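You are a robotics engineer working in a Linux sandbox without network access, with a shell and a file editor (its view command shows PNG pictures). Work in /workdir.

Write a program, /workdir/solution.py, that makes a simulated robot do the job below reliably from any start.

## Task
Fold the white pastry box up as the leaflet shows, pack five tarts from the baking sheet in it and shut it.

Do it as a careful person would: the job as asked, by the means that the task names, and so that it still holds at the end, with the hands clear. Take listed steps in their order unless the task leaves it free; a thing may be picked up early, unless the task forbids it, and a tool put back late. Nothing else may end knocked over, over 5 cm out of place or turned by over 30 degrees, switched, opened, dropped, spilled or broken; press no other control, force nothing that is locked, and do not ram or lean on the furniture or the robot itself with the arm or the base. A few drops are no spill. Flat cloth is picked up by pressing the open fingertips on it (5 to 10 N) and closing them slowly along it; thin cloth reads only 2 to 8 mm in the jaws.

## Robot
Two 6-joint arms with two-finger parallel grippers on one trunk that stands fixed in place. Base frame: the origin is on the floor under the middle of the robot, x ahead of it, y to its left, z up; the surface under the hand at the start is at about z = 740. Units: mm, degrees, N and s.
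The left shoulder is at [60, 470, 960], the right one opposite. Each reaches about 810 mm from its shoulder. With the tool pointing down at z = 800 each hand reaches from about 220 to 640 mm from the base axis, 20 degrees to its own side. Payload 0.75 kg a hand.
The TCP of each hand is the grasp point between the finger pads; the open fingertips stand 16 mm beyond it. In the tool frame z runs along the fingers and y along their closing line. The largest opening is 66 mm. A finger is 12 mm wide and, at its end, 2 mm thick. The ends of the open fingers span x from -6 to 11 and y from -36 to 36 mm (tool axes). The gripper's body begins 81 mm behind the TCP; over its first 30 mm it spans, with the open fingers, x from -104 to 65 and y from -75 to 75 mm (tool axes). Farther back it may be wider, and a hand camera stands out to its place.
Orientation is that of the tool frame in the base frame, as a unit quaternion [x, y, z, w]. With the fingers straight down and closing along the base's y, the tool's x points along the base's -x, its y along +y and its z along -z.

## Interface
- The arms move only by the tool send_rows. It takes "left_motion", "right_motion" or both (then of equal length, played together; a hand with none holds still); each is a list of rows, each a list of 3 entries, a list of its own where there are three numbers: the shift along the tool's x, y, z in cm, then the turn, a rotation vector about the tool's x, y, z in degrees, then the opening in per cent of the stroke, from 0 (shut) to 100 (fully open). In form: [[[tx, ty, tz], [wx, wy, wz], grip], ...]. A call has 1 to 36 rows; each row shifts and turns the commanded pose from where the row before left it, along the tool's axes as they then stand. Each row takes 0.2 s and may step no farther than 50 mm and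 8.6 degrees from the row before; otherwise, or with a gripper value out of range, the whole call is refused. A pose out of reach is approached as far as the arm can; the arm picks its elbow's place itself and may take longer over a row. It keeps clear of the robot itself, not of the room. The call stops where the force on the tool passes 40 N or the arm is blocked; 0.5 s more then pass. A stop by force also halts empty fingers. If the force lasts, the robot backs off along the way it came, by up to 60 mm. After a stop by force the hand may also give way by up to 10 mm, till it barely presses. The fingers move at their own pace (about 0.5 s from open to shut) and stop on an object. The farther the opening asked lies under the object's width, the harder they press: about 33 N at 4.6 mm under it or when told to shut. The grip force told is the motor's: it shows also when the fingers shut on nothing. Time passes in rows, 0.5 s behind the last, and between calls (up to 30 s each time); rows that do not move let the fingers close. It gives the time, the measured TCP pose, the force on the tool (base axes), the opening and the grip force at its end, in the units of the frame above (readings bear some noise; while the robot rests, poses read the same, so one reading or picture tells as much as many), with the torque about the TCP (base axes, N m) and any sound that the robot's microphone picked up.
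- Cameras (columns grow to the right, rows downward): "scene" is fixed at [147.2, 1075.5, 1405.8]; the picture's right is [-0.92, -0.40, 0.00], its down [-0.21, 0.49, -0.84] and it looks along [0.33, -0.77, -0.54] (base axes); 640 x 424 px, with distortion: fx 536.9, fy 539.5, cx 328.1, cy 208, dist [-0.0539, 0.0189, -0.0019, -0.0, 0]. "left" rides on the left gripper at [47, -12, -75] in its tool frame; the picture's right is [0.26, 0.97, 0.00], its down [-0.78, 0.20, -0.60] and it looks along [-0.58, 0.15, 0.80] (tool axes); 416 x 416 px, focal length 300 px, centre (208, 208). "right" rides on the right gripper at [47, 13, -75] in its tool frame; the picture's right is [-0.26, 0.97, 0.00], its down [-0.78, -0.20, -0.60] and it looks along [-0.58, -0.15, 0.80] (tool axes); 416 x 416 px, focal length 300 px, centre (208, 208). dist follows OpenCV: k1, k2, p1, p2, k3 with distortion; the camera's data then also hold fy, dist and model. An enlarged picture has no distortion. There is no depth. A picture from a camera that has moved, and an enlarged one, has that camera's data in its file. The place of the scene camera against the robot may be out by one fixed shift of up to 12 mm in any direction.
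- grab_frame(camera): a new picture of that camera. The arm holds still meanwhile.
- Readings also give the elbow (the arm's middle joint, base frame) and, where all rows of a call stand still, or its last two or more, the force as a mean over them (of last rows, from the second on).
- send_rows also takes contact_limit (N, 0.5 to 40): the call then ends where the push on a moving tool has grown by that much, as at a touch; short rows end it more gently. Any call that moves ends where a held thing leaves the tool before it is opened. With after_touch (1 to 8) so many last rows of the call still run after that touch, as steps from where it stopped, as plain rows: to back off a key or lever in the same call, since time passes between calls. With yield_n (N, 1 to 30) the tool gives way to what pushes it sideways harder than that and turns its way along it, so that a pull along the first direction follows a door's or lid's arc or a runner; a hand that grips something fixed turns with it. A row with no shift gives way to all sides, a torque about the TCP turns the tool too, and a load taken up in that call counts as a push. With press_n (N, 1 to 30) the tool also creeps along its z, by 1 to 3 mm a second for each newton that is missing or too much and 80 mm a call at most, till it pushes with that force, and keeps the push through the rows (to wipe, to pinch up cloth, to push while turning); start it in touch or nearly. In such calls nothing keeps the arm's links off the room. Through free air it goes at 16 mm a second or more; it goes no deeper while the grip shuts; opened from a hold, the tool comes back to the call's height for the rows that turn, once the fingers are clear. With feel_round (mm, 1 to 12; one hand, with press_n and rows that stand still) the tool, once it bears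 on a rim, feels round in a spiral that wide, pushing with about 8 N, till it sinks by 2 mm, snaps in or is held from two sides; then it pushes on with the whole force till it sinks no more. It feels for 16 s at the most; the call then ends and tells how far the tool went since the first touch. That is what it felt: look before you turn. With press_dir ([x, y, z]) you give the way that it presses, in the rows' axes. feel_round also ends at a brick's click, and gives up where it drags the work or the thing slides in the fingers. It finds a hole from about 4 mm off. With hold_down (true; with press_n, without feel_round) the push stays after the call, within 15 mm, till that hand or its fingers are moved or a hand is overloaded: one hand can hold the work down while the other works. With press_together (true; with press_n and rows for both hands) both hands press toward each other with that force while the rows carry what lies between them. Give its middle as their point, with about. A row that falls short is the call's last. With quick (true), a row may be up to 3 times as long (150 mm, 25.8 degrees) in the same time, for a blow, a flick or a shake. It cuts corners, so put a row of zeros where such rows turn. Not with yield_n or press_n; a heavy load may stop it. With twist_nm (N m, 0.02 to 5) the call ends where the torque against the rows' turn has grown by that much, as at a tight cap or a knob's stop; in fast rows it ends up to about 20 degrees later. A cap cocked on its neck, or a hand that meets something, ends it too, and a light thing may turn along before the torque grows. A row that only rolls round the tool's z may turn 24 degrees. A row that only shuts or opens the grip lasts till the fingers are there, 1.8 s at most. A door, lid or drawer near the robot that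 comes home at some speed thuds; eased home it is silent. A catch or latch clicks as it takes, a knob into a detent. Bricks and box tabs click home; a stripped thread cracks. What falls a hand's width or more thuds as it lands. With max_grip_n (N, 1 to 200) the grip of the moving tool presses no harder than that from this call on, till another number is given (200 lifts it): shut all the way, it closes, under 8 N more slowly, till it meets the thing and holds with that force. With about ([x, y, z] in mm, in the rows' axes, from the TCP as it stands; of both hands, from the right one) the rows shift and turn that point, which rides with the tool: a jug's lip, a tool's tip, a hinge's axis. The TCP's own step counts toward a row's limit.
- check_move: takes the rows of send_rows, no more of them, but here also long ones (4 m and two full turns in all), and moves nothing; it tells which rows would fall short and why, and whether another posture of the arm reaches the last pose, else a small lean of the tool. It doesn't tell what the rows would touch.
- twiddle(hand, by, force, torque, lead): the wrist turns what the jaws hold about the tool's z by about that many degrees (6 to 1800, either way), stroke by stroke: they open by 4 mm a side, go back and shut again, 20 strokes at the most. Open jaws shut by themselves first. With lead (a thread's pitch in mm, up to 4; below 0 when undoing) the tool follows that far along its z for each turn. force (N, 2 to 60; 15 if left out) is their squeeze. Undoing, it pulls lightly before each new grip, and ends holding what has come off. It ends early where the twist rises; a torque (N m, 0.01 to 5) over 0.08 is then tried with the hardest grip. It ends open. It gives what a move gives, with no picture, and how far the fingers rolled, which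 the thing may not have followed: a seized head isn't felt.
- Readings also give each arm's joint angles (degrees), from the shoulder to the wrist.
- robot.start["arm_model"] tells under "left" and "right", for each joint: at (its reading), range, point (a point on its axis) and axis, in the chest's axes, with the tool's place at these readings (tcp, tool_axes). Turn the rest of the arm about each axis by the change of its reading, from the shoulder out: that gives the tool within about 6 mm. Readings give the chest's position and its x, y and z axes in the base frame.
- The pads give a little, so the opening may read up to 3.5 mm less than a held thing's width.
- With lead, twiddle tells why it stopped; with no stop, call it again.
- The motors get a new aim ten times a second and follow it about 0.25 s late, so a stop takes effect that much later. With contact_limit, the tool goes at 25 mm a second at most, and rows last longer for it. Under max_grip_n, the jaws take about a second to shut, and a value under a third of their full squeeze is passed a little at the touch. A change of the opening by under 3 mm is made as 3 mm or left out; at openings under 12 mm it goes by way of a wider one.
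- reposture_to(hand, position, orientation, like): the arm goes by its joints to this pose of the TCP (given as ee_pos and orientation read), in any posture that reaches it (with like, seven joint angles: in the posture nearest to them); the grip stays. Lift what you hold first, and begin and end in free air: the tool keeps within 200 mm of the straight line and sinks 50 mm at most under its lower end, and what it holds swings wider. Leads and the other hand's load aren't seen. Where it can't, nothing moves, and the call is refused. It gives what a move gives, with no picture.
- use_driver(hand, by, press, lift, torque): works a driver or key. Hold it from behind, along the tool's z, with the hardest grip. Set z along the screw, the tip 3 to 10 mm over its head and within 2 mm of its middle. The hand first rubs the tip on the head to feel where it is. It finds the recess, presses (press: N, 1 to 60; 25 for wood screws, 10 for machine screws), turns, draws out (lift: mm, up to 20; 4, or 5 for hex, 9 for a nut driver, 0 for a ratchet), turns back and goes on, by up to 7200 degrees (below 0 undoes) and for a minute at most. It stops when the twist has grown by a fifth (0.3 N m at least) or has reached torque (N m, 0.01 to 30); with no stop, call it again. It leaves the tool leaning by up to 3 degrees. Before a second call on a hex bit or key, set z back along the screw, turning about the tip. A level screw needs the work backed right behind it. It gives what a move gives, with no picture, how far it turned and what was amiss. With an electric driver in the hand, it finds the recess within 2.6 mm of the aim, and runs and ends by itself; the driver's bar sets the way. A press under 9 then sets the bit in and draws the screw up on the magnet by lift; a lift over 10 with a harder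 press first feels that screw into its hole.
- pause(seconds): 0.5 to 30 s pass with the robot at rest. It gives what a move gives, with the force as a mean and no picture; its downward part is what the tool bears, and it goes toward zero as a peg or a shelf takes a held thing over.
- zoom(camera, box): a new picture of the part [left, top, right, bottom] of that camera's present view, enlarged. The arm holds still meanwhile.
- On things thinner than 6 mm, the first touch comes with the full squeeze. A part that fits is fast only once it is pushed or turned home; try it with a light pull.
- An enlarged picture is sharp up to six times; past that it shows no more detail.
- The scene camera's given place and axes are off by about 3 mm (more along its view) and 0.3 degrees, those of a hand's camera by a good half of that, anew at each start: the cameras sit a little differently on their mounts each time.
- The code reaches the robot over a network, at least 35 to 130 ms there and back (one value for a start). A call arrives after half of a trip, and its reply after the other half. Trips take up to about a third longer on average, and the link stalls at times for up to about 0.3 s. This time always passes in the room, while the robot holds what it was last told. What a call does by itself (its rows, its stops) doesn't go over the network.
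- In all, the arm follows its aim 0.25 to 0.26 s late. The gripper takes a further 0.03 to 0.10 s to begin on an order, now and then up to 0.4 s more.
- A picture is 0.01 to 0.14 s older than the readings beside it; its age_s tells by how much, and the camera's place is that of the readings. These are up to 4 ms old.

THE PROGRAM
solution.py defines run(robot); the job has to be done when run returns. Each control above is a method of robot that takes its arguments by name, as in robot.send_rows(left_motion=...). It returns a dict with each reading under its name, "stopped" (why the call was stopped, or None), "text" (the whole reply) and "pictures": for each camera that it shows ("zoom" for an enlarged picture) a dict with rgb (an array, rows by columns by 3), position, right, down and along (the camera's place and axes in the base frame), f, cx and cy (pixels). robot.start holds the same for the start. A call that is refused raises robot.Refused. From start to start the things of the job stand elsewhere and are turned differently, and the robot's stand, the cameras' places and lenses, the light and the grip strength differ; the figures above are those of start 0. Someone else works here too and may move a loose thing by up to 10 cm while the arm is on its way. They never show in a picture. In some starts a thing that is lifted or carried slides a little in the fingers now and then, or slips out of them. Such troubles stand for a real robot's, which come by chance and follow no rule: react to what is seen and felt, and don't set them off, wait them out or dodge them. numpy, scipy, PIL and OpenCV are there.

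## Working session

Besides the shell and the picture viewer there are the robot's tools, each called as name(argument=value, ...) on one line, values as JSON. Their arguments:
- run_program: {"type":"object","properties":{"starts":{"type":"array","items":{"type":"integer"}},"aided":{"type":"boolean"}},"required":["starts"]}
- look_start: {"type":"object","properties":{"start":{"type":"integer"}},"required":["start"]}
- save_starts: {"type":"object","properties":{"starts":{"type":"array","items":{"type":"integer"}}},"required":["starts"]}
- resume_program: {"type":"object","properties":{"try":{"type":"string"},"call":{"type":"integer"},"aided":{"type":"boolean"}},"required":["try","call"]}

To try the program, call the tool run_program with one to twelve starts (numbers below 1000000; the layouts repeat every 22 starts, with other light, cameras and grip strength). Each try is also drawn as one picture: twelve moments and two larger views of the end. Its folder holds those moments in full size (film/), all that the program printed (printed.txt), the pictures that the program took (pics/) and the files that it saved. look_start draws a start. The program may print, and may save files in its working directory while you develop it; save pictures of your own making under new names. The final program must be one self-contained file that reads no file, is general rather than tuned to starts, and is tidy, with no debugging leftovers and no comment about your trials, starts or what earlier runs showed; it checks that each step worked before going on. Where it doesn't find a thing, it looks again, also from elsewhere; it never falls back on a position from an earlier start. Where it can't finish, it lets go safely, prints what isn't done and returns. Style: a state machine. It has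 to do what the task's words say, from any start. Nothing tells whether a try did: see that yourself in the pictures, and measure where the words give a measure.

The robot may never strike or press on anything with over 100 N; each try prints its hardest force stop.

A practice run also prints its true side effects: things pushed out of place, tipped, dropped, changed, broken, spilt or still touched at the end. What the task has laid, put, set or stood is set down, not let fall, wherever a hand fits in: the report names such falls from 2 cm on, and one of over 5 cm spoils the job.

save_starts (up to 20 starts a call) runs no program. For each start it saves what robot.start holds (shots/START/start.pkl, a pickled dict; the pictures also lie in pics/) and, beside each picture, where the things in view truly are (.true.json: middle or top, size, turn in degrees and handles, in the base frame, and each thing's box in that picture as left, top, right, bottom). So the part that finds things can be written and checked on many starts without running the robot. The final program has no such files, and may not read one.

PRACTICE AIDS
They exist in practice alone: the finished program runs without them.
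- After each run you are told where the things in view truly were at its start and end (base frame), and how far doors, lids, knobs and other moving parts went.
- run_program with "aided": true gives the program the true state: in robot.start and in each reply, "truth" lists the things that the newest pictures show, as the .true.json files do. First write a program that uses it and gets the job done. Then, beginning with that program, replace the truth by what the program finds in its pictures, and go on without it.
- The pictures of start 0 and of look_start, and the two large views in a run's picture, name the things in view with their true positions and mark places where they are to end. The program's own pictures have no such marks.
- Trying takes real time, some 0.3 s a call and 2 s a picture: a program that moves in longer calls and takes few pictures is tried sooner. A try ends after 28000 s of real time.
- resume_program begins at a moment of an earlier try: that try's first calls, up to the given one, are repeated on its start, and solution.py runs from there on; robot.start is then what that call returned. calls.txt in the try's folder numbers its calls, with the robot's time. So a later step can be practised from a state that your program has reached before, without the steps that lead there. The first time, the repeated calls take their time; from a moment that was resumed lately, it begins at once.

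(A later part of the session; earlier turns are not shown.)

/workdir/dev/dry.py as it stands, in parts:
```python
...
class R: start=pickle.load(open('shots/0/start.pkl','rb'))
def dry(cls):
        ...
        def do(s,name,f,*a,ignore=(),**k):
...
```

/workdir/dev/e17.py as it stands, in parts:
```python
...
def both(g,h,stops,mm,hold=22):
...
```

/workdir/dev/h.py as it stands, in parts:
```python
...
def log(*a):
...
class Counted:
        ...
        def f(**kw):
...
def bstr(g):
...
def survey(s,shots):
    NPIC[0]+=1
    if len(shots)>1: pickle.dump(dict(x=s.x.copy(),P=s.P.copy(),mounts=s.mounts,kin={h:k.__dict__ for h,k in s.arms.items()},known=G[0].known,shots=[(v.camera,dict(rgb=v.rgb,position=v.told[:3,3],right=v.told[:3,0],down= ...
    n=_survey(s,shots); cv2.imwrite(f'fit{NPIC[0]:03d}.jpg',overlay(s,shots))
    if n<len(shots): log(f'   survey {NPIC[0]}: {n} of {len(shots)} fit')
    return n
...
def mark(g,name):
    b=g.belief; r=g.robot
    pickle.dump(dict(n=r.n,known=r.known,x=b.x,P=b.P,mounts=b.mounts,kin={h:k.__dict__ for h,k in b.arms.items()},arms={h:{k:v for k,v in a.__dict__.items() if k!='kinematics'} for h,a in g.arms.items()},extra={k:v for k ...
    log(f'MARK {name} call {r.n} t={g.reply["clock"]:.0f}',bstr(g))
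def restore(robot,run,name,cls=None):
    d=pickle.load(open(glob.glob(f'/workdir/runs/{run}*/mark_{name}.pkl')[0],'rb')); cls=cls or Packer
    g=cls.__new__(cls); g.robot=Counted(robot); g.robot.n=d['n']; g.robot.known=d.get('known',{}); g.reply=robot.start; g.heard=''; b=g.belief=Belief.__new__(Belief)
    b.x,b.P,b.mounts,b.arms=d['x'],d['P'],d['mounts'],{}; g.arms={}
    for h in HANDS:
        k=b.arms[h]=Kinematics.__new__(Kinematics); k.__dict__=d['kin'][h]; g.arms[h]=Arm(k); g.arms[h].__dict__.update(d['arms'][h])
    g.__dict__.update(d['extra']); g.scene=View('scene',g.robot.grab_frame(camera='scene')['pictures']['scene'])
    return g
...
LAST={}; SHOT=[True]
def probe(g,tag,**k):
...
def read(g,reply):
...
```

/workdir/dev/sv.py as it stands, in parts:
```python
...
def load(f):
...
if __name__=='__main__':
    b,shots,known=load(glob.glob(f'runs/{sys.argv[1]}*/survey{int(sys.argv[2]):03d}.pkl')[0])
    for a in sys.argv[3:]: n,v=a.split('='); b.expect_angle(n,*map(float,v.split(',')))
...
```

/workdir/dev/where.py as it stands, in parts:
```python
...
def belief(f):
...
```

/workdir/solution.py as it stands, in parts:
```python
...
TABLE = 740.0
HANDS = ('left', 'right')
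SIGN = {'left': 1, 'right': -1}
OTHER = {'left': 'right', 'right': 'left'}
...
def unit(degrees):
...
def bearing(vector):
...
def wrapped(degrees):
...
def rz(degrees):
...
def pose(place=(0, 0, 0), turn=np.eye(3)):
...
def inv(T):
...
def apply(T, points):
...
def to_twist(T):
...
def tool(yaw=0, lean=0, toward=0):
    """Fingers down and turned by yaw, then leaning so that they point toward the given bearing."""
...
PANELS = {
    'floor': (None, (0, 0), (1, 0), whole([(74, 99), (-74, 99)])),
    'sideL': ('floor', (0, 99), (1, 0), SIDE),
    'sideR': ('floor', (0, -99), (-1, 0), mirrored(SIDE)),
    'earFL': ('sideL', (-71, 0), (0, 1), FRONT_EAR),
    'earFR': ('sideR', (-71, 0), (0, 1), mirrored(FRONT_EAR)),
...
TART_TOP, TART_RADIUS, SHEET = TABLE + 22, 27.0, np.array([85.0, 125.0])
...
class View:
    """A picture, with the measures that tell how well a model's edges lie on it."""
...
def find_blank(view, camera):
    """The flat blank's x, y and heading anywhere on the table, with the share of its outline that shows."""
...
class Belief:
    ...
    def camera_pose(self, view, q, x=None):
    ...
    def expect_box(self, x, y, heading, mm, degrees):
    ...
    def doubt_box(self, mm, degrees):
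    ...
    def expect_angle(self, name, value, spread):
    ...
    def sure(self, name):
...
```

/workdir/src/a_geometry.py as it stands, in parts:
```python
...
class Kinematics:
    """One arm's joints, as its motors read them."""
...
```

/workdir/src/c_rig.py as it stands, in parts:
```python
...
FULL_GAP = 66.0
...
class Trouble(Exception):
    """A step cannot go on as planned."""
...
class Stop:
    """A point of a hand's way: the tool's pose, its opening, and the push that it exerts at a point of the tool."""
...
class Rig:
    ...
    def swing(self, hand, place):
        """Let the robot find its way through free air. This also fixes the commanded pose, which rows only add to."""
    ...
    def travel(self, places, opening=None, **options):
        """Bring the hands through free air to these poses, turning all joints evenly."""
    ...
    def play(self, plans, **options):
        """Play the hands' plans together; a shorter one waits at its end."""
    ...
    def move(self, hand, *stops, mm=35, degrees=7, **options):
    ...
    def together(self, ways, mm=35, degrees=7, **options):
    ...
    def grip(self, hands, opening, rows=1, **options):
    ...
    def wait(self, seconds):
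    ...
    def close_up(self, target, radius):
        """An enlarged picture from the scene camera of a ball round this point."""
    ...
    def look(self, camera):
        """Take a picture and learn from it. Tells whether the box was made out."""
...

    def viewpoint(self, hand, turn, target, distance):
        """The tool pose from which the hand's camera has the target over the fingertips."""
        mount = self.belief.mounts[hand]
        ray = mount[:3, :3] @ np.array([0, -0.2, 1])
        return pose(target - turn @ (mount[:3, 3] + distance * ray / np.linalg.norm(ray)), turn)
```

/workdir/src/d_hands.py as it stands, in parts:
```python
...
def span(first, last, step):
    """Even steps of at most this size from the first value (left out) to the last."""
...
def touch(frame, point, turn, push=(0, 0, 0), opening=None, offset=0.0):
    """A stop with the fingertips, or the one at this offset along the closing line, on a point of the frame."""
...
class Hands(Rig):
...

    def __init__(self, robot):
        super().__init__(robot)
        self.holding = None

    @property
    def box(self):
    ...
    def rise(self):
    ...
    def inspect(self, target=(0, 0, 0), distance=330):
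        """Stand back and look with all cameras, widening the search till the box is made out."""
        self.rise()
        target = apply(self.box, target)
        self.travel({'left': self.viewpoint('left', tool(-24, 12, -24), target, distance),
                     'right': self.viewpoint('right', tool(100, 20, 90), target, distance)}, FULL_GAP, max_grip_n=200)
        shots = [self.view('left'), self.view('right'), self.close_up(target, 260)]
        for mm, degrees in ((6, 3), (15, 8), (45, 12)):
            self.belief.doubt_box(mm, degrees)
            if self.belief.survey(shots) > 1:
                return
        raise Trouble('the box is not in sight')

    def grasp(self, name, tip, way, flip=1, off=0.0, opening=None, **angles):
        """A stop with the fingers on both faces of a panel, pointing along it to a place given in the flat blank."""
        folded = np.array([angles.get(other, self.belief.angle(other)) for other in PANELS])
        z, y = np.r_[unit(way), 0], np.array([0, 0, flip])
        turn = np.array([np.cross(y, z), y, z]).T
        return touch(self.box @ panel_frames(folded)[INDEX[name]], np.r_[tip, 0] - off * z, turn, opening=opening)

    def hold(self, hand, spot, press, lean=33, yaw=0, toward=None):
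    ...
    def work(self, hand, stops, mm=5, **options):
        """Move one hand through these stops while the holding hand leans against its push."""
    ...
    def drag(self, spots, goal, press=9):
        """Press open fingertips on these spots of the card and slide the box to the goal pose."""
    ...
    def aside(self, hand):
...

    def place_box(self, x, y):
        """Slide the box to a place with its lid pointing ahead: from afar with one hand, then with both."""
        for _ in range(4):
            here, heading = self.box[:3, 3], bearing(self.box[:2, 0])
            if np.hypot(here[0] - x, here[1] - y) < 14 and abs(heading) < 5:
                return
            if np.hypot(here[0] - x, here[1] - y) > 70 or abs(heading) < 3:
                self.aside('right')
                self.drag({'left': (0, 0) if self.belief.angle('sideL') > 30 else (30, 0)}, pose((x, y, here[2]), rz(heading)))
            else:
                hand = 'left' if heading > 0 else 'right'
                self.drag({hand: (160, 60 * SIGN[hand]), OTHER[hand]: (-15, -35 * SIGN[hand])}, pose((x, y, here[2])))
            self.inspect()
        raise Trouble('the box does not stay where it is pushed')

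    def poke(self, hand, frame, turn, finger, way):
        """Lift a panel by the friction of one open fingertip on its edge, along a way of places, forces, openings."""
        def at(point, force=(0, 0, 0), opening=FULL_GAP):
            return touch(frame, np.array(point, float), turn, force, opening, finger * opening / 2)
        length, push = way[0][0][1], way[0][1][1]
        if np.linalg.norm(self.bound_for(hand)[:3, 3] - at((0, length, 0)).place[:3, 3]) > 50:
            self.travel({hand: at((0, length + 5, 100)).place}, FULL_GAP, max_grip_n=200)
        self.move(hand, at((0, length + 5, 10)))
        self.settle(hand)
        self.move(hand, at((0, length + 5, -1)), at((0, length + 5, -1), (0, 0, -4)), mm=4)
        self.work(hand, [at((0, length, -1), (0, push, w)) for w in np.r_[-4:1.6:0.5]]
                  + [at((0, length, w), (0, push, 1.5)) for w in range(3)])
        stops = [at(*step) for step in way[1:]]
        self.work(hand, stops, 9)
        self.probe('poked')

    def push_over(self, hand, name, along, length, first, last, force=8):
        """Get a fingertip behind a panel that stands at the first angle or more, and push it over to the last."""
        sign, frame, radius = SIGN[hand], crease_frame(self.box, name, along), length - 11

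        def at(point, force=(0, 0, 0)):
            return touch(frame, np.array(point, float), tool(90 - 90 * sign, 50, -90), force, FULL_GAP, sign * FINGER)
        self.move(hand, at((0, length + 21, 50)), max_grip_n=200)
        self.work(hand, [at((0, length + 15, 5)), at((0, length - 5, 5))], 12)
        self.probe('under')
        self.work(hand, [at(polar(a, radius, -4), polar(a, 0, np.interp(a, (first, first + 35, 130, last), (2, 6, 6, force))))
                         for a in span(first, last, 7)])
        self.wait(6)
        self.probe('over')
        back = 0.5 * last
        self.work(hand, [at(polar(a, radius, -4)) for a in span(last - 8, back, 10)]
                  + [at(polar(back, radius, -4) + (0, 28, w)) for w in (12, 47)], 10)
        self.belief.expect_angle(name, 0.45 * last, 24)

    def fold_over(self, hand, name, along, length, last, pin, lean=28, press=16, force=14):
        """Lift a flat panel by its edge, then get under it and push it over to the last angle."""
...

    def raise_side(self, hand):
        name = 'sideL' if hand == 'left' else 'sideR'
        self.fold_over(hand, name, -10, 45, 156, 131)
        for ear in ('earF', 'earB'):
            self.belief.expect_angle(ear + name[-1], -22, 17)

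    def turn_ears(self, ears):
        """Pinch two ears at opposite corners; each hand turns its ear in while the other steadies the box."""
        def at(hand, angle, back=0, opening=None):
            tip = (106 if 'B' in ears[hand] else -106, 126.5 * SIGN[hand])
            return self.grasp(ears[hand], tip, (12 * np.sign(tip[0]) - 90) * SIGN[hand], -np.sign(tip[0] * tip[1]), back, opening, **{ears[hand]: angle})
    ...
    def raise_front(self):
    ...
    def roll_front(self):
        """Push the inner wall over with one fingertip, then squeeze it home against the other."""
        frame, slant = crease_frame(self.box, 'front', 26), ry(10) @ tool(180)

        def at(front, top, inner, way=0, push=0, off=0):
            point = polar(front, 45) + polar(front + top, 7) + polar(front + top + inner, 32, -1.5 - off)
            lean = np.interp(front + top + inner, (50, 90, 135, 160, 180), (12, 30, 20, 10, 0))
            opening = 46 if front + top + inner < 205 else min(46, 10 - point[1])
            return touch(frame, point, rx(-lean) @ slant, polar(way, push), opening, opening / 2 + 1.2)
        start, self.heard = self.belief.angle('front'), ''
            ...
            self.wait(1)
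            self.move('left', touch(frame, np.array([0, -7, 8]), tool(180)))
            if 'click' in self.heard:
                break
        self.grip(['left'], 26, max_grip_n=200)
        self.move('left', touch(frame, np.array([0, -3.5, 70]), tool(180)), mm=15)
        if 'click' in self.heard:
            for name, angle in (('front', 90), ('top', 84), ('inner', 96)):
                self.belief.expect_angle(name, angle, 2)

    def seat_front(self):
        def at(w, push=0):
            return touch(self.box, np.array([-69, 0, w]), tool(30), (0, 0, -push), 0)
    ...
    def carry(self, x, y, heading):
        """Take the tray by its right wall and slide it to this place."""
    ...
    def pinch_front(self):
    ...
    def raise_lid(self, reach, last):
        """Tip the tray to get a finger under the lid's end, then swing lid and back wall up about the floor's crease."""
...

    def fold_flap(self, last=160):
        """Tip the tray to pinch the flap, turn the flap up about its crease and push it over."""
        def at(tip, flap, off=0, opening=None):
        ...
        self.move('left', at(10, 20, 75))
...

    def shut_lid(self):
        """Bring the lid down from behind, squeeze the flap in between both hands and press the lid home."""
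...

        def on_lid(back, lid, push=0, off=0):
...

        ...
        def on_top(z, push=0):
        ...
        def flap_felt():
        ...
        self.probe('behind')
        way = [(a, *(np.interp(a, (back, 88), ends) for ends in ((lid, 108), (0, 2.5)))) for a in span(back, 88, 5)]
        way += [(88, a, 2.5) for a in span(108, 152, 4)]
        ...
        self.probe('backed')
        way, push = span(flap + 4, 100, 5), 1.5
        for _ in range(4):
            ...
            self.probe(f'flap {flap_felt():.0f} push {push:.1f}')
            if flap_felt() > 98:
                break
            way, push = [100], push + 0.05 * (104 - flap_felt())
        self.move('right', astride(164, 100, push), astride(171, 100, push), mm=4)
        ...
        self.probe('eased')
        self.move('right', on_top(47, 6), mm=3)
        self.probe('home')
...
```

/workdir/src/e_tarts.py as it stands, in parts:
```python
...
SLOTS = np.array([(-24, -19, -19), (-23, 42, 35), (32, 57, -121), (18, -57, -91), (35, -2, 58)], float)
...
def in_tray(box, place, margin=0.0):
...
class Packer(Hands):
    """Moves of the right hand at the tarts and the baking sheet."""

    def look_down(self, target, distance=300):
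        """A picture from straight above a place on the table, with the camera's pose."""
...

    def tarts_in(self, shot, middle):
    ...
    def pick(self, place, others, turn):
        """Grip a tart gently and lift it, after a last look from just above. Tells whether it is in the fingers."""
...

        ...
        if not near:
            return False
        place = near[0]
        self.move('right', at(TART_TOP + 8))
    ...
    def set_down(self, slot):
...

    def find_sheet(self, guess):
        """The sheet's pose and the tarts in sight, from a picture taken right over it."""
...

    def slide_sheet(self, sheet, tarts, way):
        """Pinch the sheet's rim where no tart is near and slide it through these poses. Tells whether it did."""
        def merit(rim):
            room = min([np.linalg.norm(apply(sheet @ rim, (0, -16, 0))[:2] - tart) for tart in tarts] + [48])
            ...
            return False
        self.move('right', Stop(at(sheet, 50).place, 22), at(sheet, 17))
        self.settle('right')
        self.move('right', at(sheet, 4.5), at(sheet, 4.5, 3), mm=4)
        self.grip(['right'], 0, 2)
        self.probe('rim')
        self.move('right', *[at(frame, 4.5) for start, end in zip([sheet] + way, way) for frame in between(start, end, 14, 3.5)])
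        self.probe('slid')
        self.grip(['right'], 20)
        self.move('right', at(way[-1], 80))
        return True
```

```bash
cd /workdir; python - <<'E'
s=open('src/d_hands.py').read()
a=s.index('    def fold_flap'); b=s.index('    def shut_lid')
s=s[:a]+'''    def fold_flap(self):
        """Pinch the flap in the air and turn it about its crease while the other hand holds the tray."""
        def at(back, lid, flap, off=0, opening=None):
            return self.grasp('flap', (266, 10), 194, -1, off, opening, back=back, lid=lid, flap=flap)
        now = np.array([self.belief.angle(name) for name in ('back', 'lid', 'flap')])
        folded, rest = np.array([22, 10, 95]), np.array([42, 12, 45])
        self.travel({'left': at(*now, 70).place}, FULL_GAP, max_grip_n=200)
        grasp = self.pinch_front()
        self.move('right', Stop(grasp, push=(0, 0, -7)))
        self.move('left', at(*now), mm=15)
        self.grip(['left'], 0, 2)
        self.probe('pinched')
        for name, angle, spread in zip(('back', 'lid', 'flap'), rest, (10, 10, 24)):
            self.belief.expect_angle(name, angle, spread)
        self.move('left', *[at(*step) for step in np.r_[np.linspace(now, folded, 20), np.linspace(folded, rest, 12)]])
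        self.grip(['left'], FULL_GAP)
        self.move('left', at(*rest, 60))
        self.move('right', grasp)
        self.grip(['right'], 34)

'''+s[b:]
a=s.index("        way = [(a, *(np.interp(a, (back, 88), ends)"); b=s.index("        self.holding = None\n        self.together({'left': [on_lid(88, 152, 2)]")
s=s[:a]+'''        upright, self.holding = (lid, max(108, lid + 12)), 'right'
        self.work('left', [on_lid(np.interp(a, upright, (back, 88)), a, np.interp(a, upright, (0, 2.5))) for a in span(lid, 152, 4)], 10)
        self.probe('lowered')
'''+s[b:]
a=s.index("        self.move('right', on_top(47, 6), mm=3)")
s=s[:a]+'''        self.move('right', on_top(51.5, 3.5), mm=3)
        self.probe('home')
        self.wait(4)
        self.move('right', on_top(51.5), on_top(70), mm=5)

    def push_box(self, mm):
        """Push the shut box back by its front wall with two fingertips."""
        box = self.box

        def at(u, w, push=0):
            return touch(box, np.array([u, 0, w]), tool(0, 42, 0), (push, 0, 0), FULL_GAP)
        self.aside('left')
        self.travel({'right': at(-100, 110).place}, FULL_GAP, max_grip_n=200)
        self.move('right', at(-95, 24))
        self.move('right', at(-80, 24), at(mm - 80, 24, 1), at(mm - 100, 26), mm=12)
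        self.belief.expect_box(*apply(box, (mm, 0, 0))[:2], bearing(box[:2, 0]), 10, 6)
'''
s=s.replace("way, push = span(flap + 4, 100, 5), 1.5","way, push = span(flap + 4, 100, 5), 2.3").replace("if flap_felt() > 98:","if flap_felt() > 94:").replace("0.05 * (104 - flap_felt())","0.1 * (101 - flap_felt())")
a=s.index("        target = apply(self.box, target)\n"); b=s.index("    def grasp(")
s=s[:a]+'''        target = apply(self.box, target)
        self.travel({'left': self.viewpoint('left', tool(-24, 12, -24), target, distance),
                     'right': self.viewpoint('right', tool(100, 20, 90), target, distance)}, FULL_GAP, max_grip_n=200)
        shots = [self.view('left'), self.view('right'), self.close_up(target, 260)]
        for mm, degrees in ((6, 3), (15, 8), (55, 16)):
            self.belief.doubt_box(mm, degrees)
            if self.belief.survey(shots) > 1:
                break
        else:
            raise Trouble('the box is not in sight')
        if not all(map(self.belief.sure, PANELS)):
            for name in PANELS:
                if not self.belief.sure(name):
                    self.belief.expect_angle(name, 45, 36)
            self.belief.survey(shots)

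'''+s[b:]
s=s.replace("self.belief.expect_angle(name, 0.45 * last, 24)","self.belief.expect_angle(name, 0.5 * last, 22)")
s=s.replace('''    def raise_side(self, hand):
        name = 'sideL' if hand == 'left' else 'sideR'
        self.fold_over(hand, name, -10, 45, 156, 131)
        for ear in ('earF', 'earB'):
            self.belief.expect_angle(ear + name[-1], -22, 17)

''','')
s=s.replace('''        def at(hand, angle, back=0, opening=None):
            tip =''','''        def at(hand, angle, back=0, opening=None):
            tip =''')
a=s.index("    def place_box"); b=s.index("    def poke")
s=s[:a]+'''    def slide_box(self, x, y):
        """Slide the box toward a place with its lid pointing ahead: from afar with one hand, else with both."""
        here, heading = self.box[:3, 3], bearing(self.box[:2, 0])
        if np.hypot(here[0] - x, here[1] - y) > 70 or abs(heading) < 3:
            self.aside('right')
            self.drag({'left': (0, 0) if self.belief.angle('sideL') > 30 else (30, 0)}, pose((x, y, here[2]), rz(heading)))
        else:
            hand = 'left' if heading > 0 else 'right'
            self.drag({hand: (160, 60 * SIGN[hand]), OTHER[hand]: (-15, -35 * SIGN[hand])}, pose((x, y, here[2])))

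'''+s[b:]
open('src/d_hands.py','w').write(s)

s=open('src/c_rig.py').read()
a=s.index("    def viewpoint(")
s=s[:a]+'''    def viewpoint(self, hand, turn, target, distance):
        """The tool pose from which the hand's camera has the target over the fingertips, or the nearest in reach."""
        mount = self.belief.mounts[hand]
        ray = mount[:3, :3] @ np.array([0, -0.2, 1])
        place = pose(target - turn @ (mount[:3, 3] + distance * ray / np.linalg.norm(ray)), turn)
        while np.linalg.norm(apply(place, (0, 0, -200)) - (60, 470 * SIGN[hand], 960)) > 595:
            place = pose((*10 * unit(bearing((60, 470 * SIGN[hand]) - place[:2, 3])), 0)) @ place
        return place
'''
open('src/c_rig.py','w').write(s)
E
cat > src/f_job.py <<'E'


# ---------------------------------------------------------------- the job

WORK_PLACE, FRONT_PLACE, WING_PLACE, PACK_PLACE = (385, 30, 0), (435, 18, 0), (275, 10, 0), (370, -100, 90)
PARKING = np.array([465.0, -298.0, TABLE])
# the tool's yaw, lean and the lean's bearing, then the place looked at in the box frame and its distance
CALIBRATION = {'left': [(-20, 0, 0, 0, 0, 300), (20, 20, 180, -40, 40, 220), (-60, 10, -60, 120, -40, 230),
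                        (-100, 15, -100, 0, -60, 230), (30, 20, -90, -20, -20, 250), (0, 0, 0, 0, -60, 170)],
               'right': [(75, 25, 70, 0, -40, 380), (30, 30, 70, 60, -80, 260), (120, 25, 70, -30, -60, 280),
                         (75, 15, 70, -30, -110, 260)]}
SIDES, WINGS = {'left': 'sideL', 'right': 'sideR'}, {'left': 'wingL', 'right': 'wingR'}
EAR_PAIRS = [{'left': 'earFL', 'right': 'earBR'}, {'left': 'earBL', 'right': 'earFR'}]


class Job(Packer):
    """The state machine.

    A state tells whether its goal shows as reached. If not, it makes one attempt, looks at the outcome and is
    entered again.
    """
    # state: what it is to bring about, and how often it may be entered
    STATES = {
        'calibrate': ('finding the box', 4),
        'clear': ('moving the baking sheet aside', 6),
        'place': ('sliding the blank between the hands', 8),
        'sides': ('raising the sides', 10),
        'ears': ('turning in the ears', 7),
        'front': ('raising the front wall', 9),
        'roll': ('rolling the inner wall into its slots', 5),
        'wings': ("folding the lid's wings", 12),
        'back': ('raising the back wall', 7),
        'flap': ("folding the lid's flap", 5),
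        'pack': ('packing five tarts', 16),
        'shut': ('shutting the lid', 6),
        'make_room': ("pushing the box off the baking sheet's place", 5),
        'put_back': ('putting the baking sheet back', 6),
    }

    def __init__(self, robot):
        super().__init__(robot)
        self.calibrated = self.locked = False
        self.sheet = self.home = None
        self.attempts = dict.fromkeys(PANELS, 0)

    def run(self):
        states = list(self.STATES)
        while states:
            for _ in range(self.STATES[states[0]][1]):
                if self.enter(states[0]):
                    states.pop(0)
                    break
            else:
                print('Not done:', '; '.join(self.STATES[state][0] for state in states))
                break
        self.withdraw()

    def enter(self, state):
        try:
            return getattr(self, state)()
        except (Trouble, self.robot.Refused) as trouble:
            print(f'While {self.STATES[state][0]}: {trouble}')
        try:
            self.let_go()
            self.recover()
        except (Trouble, self.robot.Refused) as trouble:
            print(f'While looking again: {trouble}')
        return False

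    def let_go(self):
        self.holding = None
        self.play({hand: [(arm.goal, np.zeros(6), min(FULL_GAP, arm.gap + 22))] * 2 for hand, arm in self.arms.items()},
                  max_grip_n=200)

    def recover(self):
        if self.belief.angle('sideL') < 20 and self.belief.angle('sideR') < 20:
            self.rise()
            self.find_flat_box()
        self.inspect((40, 0, 20))

    def withdraw(self):
        try:
            self.let_go()
            self.rise()
            for hand in HANDS:
                self.aside(hand)
        except (Trouble, self.robot.Refused) as trouble:
            print(f'While withdrawing: {trouble}')

    def stands(self, name, least):
        return self.belief.sure(name) and self.belief.angle(name) >= least

    def lies_at(self, x, y, heading):
        return np.linalg.norm(self.box[:2, 3] - (x, y)) < 16 and abs(wrapped(bearing(self.box[:2, 0]) - heading)) < 5

    def find_flat_box(self):
        view = self.view('scene')[0]
        place, share = find_blank(view, self.belief.camera_pose(view, None))
        if share < 0.25:
            raise Trouble('the blank is not in sight')
        self.belief.expect_box(*place, 8, 3)
        self.belief.survey([(view, None)])

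    def calibrate(self):
        """Find the blank, and learn each arm's errors from several views of it."""
        if self.calibrated:
            return True
        self.swing('right', pose((330, -250, 980), tool(20)))
        self.swing('left', pose((280, 330, 1000), tool(-20)))
        self.find_flat_box()
        for hand, views in CALIBRATION.items():
            seen = 0
            for yaw, lean, toward, u, v, distance in views:
                self.move(hand, self.viewpoint(hand, tool(yaw, lean, toward), apply(self.box, (u, v, 0)), distance), mm=42)
                if not self.look(hand):
                    self.find_flat_box()
                    seen -= not self.look(hand)
                seen += 1
            self.aside(hand)
            if seen < 3:
                raise Trouble(f'the {hand} camera does not make out the blank')
        self.calibrated = True

    def see_sheet(self):
        """Find the sheet again; of its two like headings, take the one nearer to the last."""
        sheet, tarts = self.find_sheet((440, -130) if self.sheet is None else self.sheet[:2, 3])
        if self.sheet is not None and sheet[:2, 0] @ self.sheet[:2, 0] < 0:
            sheet = sheet @ pose(turn=rz(180))
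        self.sheet = sheet
        return tarts

    def sheet_lies_at(self, goal):
        off = to_twist(inv(goal) @ self.sheet)
        return np.linalg.norm(off[:2]) < 13 and abs(np.degrees(off[5])) < 6

    def clear(self):
        """The sheet lies where the box has to be folded: slide it aside, with its long side pointing ahead."""
        tarts = self.see_sheet()
        if not self.sheet_moved:
            self.home = self.sheet
        goal = pose(PARKING, rz(90 if self.sheet[1, 0] > 0 else -90))
        if self.sheet_lies_at(goal):
            return True
        self.slide_sheet(tarts, [pose((self.sheet[:3, 3] + PARKING) / 2, self.sheet[:3, :3]), goal])

    def place(self):
        if self.lies_at(*WORK_PLACE):
            return True
        self.slide_box(*WORK_PLACE[:2])
        self.inspect((40, 0, 0))

    def sides(self):
        for hand, name in SIDES.items():
            if not self.stands(name, 80):
                if not self.lies_at(*WORK_PLACE):
                    return self.place()
                for ear in ('earF', 'earB'):
                    self.belief.expect_angle(ear + name[-1], -22, 17)
                self.fold_over(hand, name, -10, 45, 156, 131)
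                return self.inspect()
        return True

    def ears(self):
        for pair in EAR_PAIRS:
            if not all(self.stands(name, 76) for name in pair.values()):
                self.turn_ears(pair)
                return self.inspect()
        return True

    def front(self):
        if self.stands('front', 30):
            return True
        if self.lies_at(*FRONT_PLACE):
            self.raise_front()
        else:
            self.slide_box(*FRONT_PLACE[:2])
        self.inspect((-40, 0, 0))

    def roll(self):
        if self.locked:
            return True
        if self.roll_front():
            self.inspect()
            self.seat_front()
            self.locked = True
        else:
            self.inspect()

    def wings(self):
        for hand, name in WINGS.items():
            if not self.stands(name, 86):
                if self.lies_at(*WING_PLACE):
                    more = 7 * self.attempts[name] * self.stands(name, 60)
                    self.fold_over(hand, name, 185, 36.7, 153 + more, 120, force=6)
                    self.attempts[name] += self.belief.angle(name) > 15
                else:
                    self.carry(*WING_PLACE)
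                return self.inspect((130, 0, 0))
        return True

    def back(self):
        if self.stands('back', 30):
            return True
        if self.lies_at(*PACK_PLACE):
            self.raise_lid(205, 106)
            self.inspect((60, 0, 60))
        else:
            self.carry(*PACK_PLACE)
            self.inspect((130, 0, 0))

    def flap(self):
        if self.stands('flap', 30):
            return True
        self.fold_flap()
        self.inspect((60, 0, 60))

    def pack(self):
        """Look into the tray, then move one tart: first one that lies amiss in it, else one from outside."""
        self.aside('left')
        shot = self.look_down(self.box[:2, 3])
        self.belief.doubt_box(4, 2)
        if not self.belief.survey([shot]):
            raise Trouble('the box has moved')
        inside = [tart for tart in self.tarts_in(shot, self.box[:2, 3]) if in_tray(self.box, tart)]
        places = apply(self.box, SLOTS * (1, 1, 0))[:, :2]
        apart = np.linalg.norm(places[:, None] - np.reshape(inside, (1, -1, 2)), axis=2)
        free, amiss = SLOTS[~(apart < 9).any(1)], [tart for tart, off in zip(inside, apart.T) if off.min() >= 9]
        if len(inside) >= 5 and all(in_tray(self.box, tart, 33) for tart in amiss):
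            return True
        tarts = inside if amiss else self.find_loose_tarts()
        tart = amiss[0] if amiss else min(tarts, key=lambda tart: tart[1])
        if self.pick(tart, [other for other in tarts if other is not tart], free[0, 2] + bearing(self.box[:2, 0])):
            self.set_down(free[0])

    def find_loose_tarts(self):
        for target in (self.sheet[:2, 3], (520, -170), (330, -260), (560, -300), (520, -40)):
            tarts = [tart for tart in self.tarts_in(self.look_down(np.asarray(target, float)), target)
                     if not in_tray(self.box, tart)]
            if tarts:
                return tarts
        raise Trouble('no tart is in sight')

    def shut(self):
        if self.stands('back', 82) and self.stands('lid', 173 - self.belief.angle('back')):
            return True
        self.shut_lid()
        for name, angle, spread in (('back', 85, 3.9), ('lid', 72, 18), ('flap', 70, 14)):
            self.belief.expect_angle(name, angle, spread)
        self.inspect((0, 0, 20))

    def make_room(self):
        edge = apply(self.home, [(*SHEET * (a, b), 0) for a in (1, -1) for b in (1, -1)])[:, 1].max()
        short = edge + 25 - apply(self.box, [(-76, v, 0) for v in (-101, 101)])[:, 1].min()
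        if short < 12:
            return True
        self.push_box(short)
        self.inspect((0, 0, 20))

    def put_back(self):
        tarts = self.see_sheet()
        if self.sheet_lies_at(self.home):
            return True
        self.slide_sheet(tarts, [pose((self.sheet[:3, 3] + self.home[:3, 3]) / 2, self.home[:3, :3]), self.home])


def run(robot):
    Job(robot).run()
E
python - <<'E'
s=open('/workdir/src/f_job.py').read()
s=s.replace("        self.sheet = self.home = None\n","        self.home = None\n")
a=s.index("    def see_sheet"); b=s.index("    def sheet_lies_at")
see=s[a:b]; s=s[:a]+s[b:]
open('/workdir/src/f_job.py','w').write(s)
s=open('/workdir/src/e_tarts.py').read()
s=s.replace('''    def look_down(''','''    def __init__(self, robot):
        super().__init__(robot)
        self.sheet, self.sheet_moved = None, False

    def look_down(''')
a=s.index("    def find_sheet(self"); b=s.index("    def slide_sheet")
s=s[:a]+'''    def see_sheet(self):
        """Find the sheet from right over it, taking of its two like headings the nearer to the last. Gives its tarts."""
        for target in ([] if self.sheet is None else [self.sheet[:2, 3]]) + [(440, -130), (440, -300), (540, -80), (350, -80)]:
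            for _ in range(3):
                shot = self.look_down(np.asarray(target, float), 330)
                sheet, share = find_sheet(shot[0], self.belief.camera_pose(*shot), target)
                if share > 0.4 and np.linalg.norm(sheet[:2, 3] - target) < 45:
                    turned = self.sheet is not None and sheet[:2, 0] @ self.sheet[:2, 0] < 0
                    self.sheet = sheet @ pose(turn=rz(180 * turned))
                    return self.tarts_in(shot, target)
                if share < 0.2:
                    break
                target = np.clip(sheet[:2, 3], (300, -400), (600, 20))
        raise Trouble('the baking sheet is not in sight')

'''+s[b:]
s=s.replace('''    def slide_sheet(self, sheet, tarts, way):
        """Pinch the sheet's rim where no tart is near and slide it through these poses. Tells whether it did."""
''','''    def slide_sheet(self, tarts, way):
        """Pinch the sheet's rim where no tart is near and slide it through these poses, unless it has been moved."""
        sheet = self.sheet

''').replace("            return False\n        self.move('right', Stop(at(sheet, 50)","            return\n        self.move('right', Stop(at(sheet, 50)")
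s=s.replace("        self.probe('rim')\n","        self.probe('rim')\n        self.sheet, self.sheet_moved = way[-1], True\n").replace("        self.move('right', at(way[-1], 80))\n        return True\n","        self.move('right', at(way[-1], 80))\n")
open('/workdir/src/e_tarts.py','w').write(s)
s=open('/workdir/src/d_hands.py').read()
s=s.replace('''                self.belief.expect_angle(name, angle, 2)

''','''                self.belief.expect_angle(name, angle, 2)
        return 'click' in self.heard

''').replace('squeeze it home against the other."""','squeeze it home against the other. Tells whether it clicked."""')
open('/workdir/src/d_hands.py','w').write(s)
E
cat > dev/b.sh <<'E'
#!/bin/bash
cd /workdir; cat src/[a-f]_* dev/h.py $(for f in "$@"; do echo dev/$f.py; done) > solution.py; python -m py_compile solution.py
E
cat > dev/d2.py <<'E'
exec(open('dev/dry.py').read())
import json
for s in range(20):
    st=pickle.load(open(f'shots/{s}/start.pkl','rb')); v=View('scene',st['pictures']['scene']); p,sh=find_blank(v,v.told); print(s,np.round(p),round(sh,2),end='; ')
print()
L=[(317,130,-10),(402,285,-3),(433,244,23),(365,339,3),(323,147,32),(252,225,2),(332,233,-32),(293,112,18),(312,84,3),(396,314,-5)]
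for l in L:
    g=dry(Job); g.belief.expect_box(*l,1,1); g.find_flat_box=lambda:None; print(l,end=' '); g.do('cal',g.calibrate)
    g.do('  insp',g.inspect,(40,0,0)); g.do('  slide',g.slide_box,385,30); g.belief.expect_box(385,30,l[2],1,1); g.do('  insp',g.inspect,(40,0,0)); g.do('  slide2',g.slide_box,385,30)
E
python dev/d2.py 2>&1 | grep -v '\] $' | cut -c1-700
```

```text
0 [318. 114.  -9.] 0.68; 1 [402. 270.  -3.] 0.78; 2 [394. 222.   0.] 0.72; 3 [434. 230.  24.] 0.75; 4 [382. 338.   3.] 0.78; 5 [406. 198.  12.] 0.75; 6 [382. 306.   0.] 0.81; 7 [330. 150.  33.] 0.75; 8 [298. 214. -12.] 0.63; 9 [250. 222.   3.] 0.54; 10 [318. 166.   9.] 0.67; 11 [350. 122.  18.] 0.68; 12 [346. 166.   6.] 0.74; 13 [334. 226. -33.] 0.62; 14 [302. 122.  18.] 0.63; 15 [350. 274.   3.] 0.67; 16 [358. 254. -15.] 0.75; 17 [318.  82.   3.] 0.58; 18 [338. 138.  21.] 0.6; 19 [394. 318.  -6.] 0.76; 
  slide2 [34] card=15@30rlid 
  insp [14] reach=21@14r 
  slide2 [31] card=15@27rlid 
  insp [14] reach=23@14r 
  insp [15] reach=22@15r 
(252, 225, 2) cal [106] platform=23@53l 
  slide2 [45] card=15@41rlid 
  insp [14] reach=22@14r 
  slide2 [32] card=15@28rlid 
```

```bash
cd /workdir; python - <<'E'
s=open('src/f_job.py').read()
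s=s.replace('''    def lies_at(self, x, y, heading):
        return np.linalg.norm(self.box[:2, 3] - (x, y)) < 16 and abs(wrapped(bearing(self.box[:2, 0]) - heading)) < 5''','''    def lies_at(self, x, y, heading, mm=16):
        return np.linalg.norm(self.box[:2, 3] - (x, y)) < mm and abs(wrapped(bearing(self.box[:2, 0]) - heading)) < mm / 3''')
s=s.replace("if not self.lies_at(*WORK_PLACE):","if not self.lies_at(*WORK_PLACE, 26):").replace("if self.lies_at(*WING_PLACE):","if self.lies_at(*WING_PLACE, 22):")
a=s.index("        states = list(self.STATES)"); b=s.index("        self.withdraw()\n")
s=s[:a]+'''        while self.to_do:
            if not any(self.enter(self.to_do[0]) for _ in range(self.STATES[self.to_do[0]][1])):
                print('Not done:', '; '.join(self.STATES[state][0] for state in self.to_do))
                break
            self.to_do.pop(0)
'''+s[b:]
s=s.replace("        self.home = None\n","        self.to_do, self.home = list(self.STATES), None\n")
open('src/f_job.py','w').write(s)
s=open('dev/h.py').read()
s=s.replace("cls=cls or Packer","cls=cls or Job").replace("    if n<len(shots): log(f'   survey {NPIC[0]}: {n} of {len(shots)} fit')","    log(f'   survey {NPIC[0]}: {n} of {len(shots)} fit')")
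s+='''
_enter=Job.enter; STOP=[None]
class Halt(Exception): pass
def others(g):
    t=g.robot.known.get('baking sheet'); return f"sheet{t['centre'][:2]},{t['yaw']}" if t else ''
def enter(g,state):
    if state==STOP[0]: raise Halt()
    if G[0].n!=LAST.get('n'): mark(g,str(G[0].n))
    LAST['n']=G[0].n; log('STATE',state,G[0].n,others(g) if state in('clear','place','pack','put_back') else '')
    return _enter(g,state)
Job.enter=enter
import builtins
def print(*a,**k):
    if 'file' in k: builtins.print(*a,**k)
    else: log('PRINT',*a)
def ttarts(g):
    t=g.robot.known['white pastry box']; B=inv(pose(t['centre'],rz(t['yaw']+90)))
    return [(*apply(B,x['centre']).round().astype(int).tolist(),)+((x['tilt'],) if x.get('tilt') else ()) for x in g.robot.truth if x['name']=='tart' and np.linalg.norm(apply(B,x['centre']))<120]
_shut=Job.shut_lid
def shut_lid(g): log('TARTS',LAST.get('tarts')); _shut(g)
Job.shut_lid=shut_lid
_ld=Packer.look_down
def look_down(g,*a):
    s=_ld(g,*a); NPIC[0]+=1; cv2.imwrite(f'snap{NPIC[0]:03d}.jpg',s[0].rgb[...,::-1])
    if 'white pastry box' in g.robot.known: LAST['tarts']=ttarts(g)
    log(f'  {NPIC[0]} look_down',np.round(a[0]),LAST.get('tarts') or ''); return s
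Packer.look_down=look_down
@guarded
def run(robot):
    if robot.start['clock']<1: g=Job(Counted(robot))
    else:
        best=(1e9,)
        for f in sorted(glob.glob('/workdir/runs/*/mark_[0-9]*.pkl'))[-2500:]:
            d=pickle.load(open(f,'rb'))
            best=min(best,(abs(d.get('clock',0)-robot.start['clock'])*.01+sum(np.abs(np.degrees(d['arms'][h]['q'])-np.array(robot.start[h+'_joint angles'])[Kinematics.JOINTS]).sum() for h in HANDS),f))
        log('from',best); g=restore(robot,best[1].split('/')[-2],best[1].split('mark_')[1][:-4]); HOOK[0](g)
    try: g.run(); log('END',g.reply['clock'],bstr(g),others(g))
    except Halt: mark(g,str(G[0].n)); log('HALT')
HOOK=[lambda g:None]
'''
s=s.replace("pickle.dump(dict(n=r.n,","pickle.dump(dict(clock=g.reply['clock'],n=r.n,")
open('dev/h.py','w').write(s)
E
cat > dev/s.py <<'E'
import sys,glob,re
# s.py run : one line of states a try
for d in sorted(glob.glob(f'runs/{sys.argv[1]}*')):
    try: L=open(d+'/log.txt').read().split('\n')
    except OSError: continue
    seq=[]
    for l in L:
        if l.startswith('STATE'):
            _,s,n=l.split()[:3]
            if seq and seq[-1][0]==s: seq[-1][1]+=1
            else: seq.append([s,1,n])
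    usual=dict(calibrate=2,clear=2,place=3,sides=3,ears=3,front=3,roll=2,wings=4,back=3,flap=2,pack=6,shut=2,make_room=2,put_back=2)
    print(d[5:],' '.join(f'{s}x{k}@{n}' for s,k,n in seq if k>usual[s]),'| last',*(seq[-1] if seq else ''))
    for l in L:
        if l.startswith(('PRINT','TARTS')) or 'Error' in l: print('    ',l[:int(sys.argv[2]) if len(sys.argv)>2 else 150])
        if l.startswith('END'): print('    ',re.sub(r'(side|ear|front|top|inner)\w*=(8[3-9]|9[0-7])(\(seen \d+\??\))? ?','',l)[:200])
E
cat > dev/e0.py <<'E'
E
dev/b.sh
```

```text
(no output)
```

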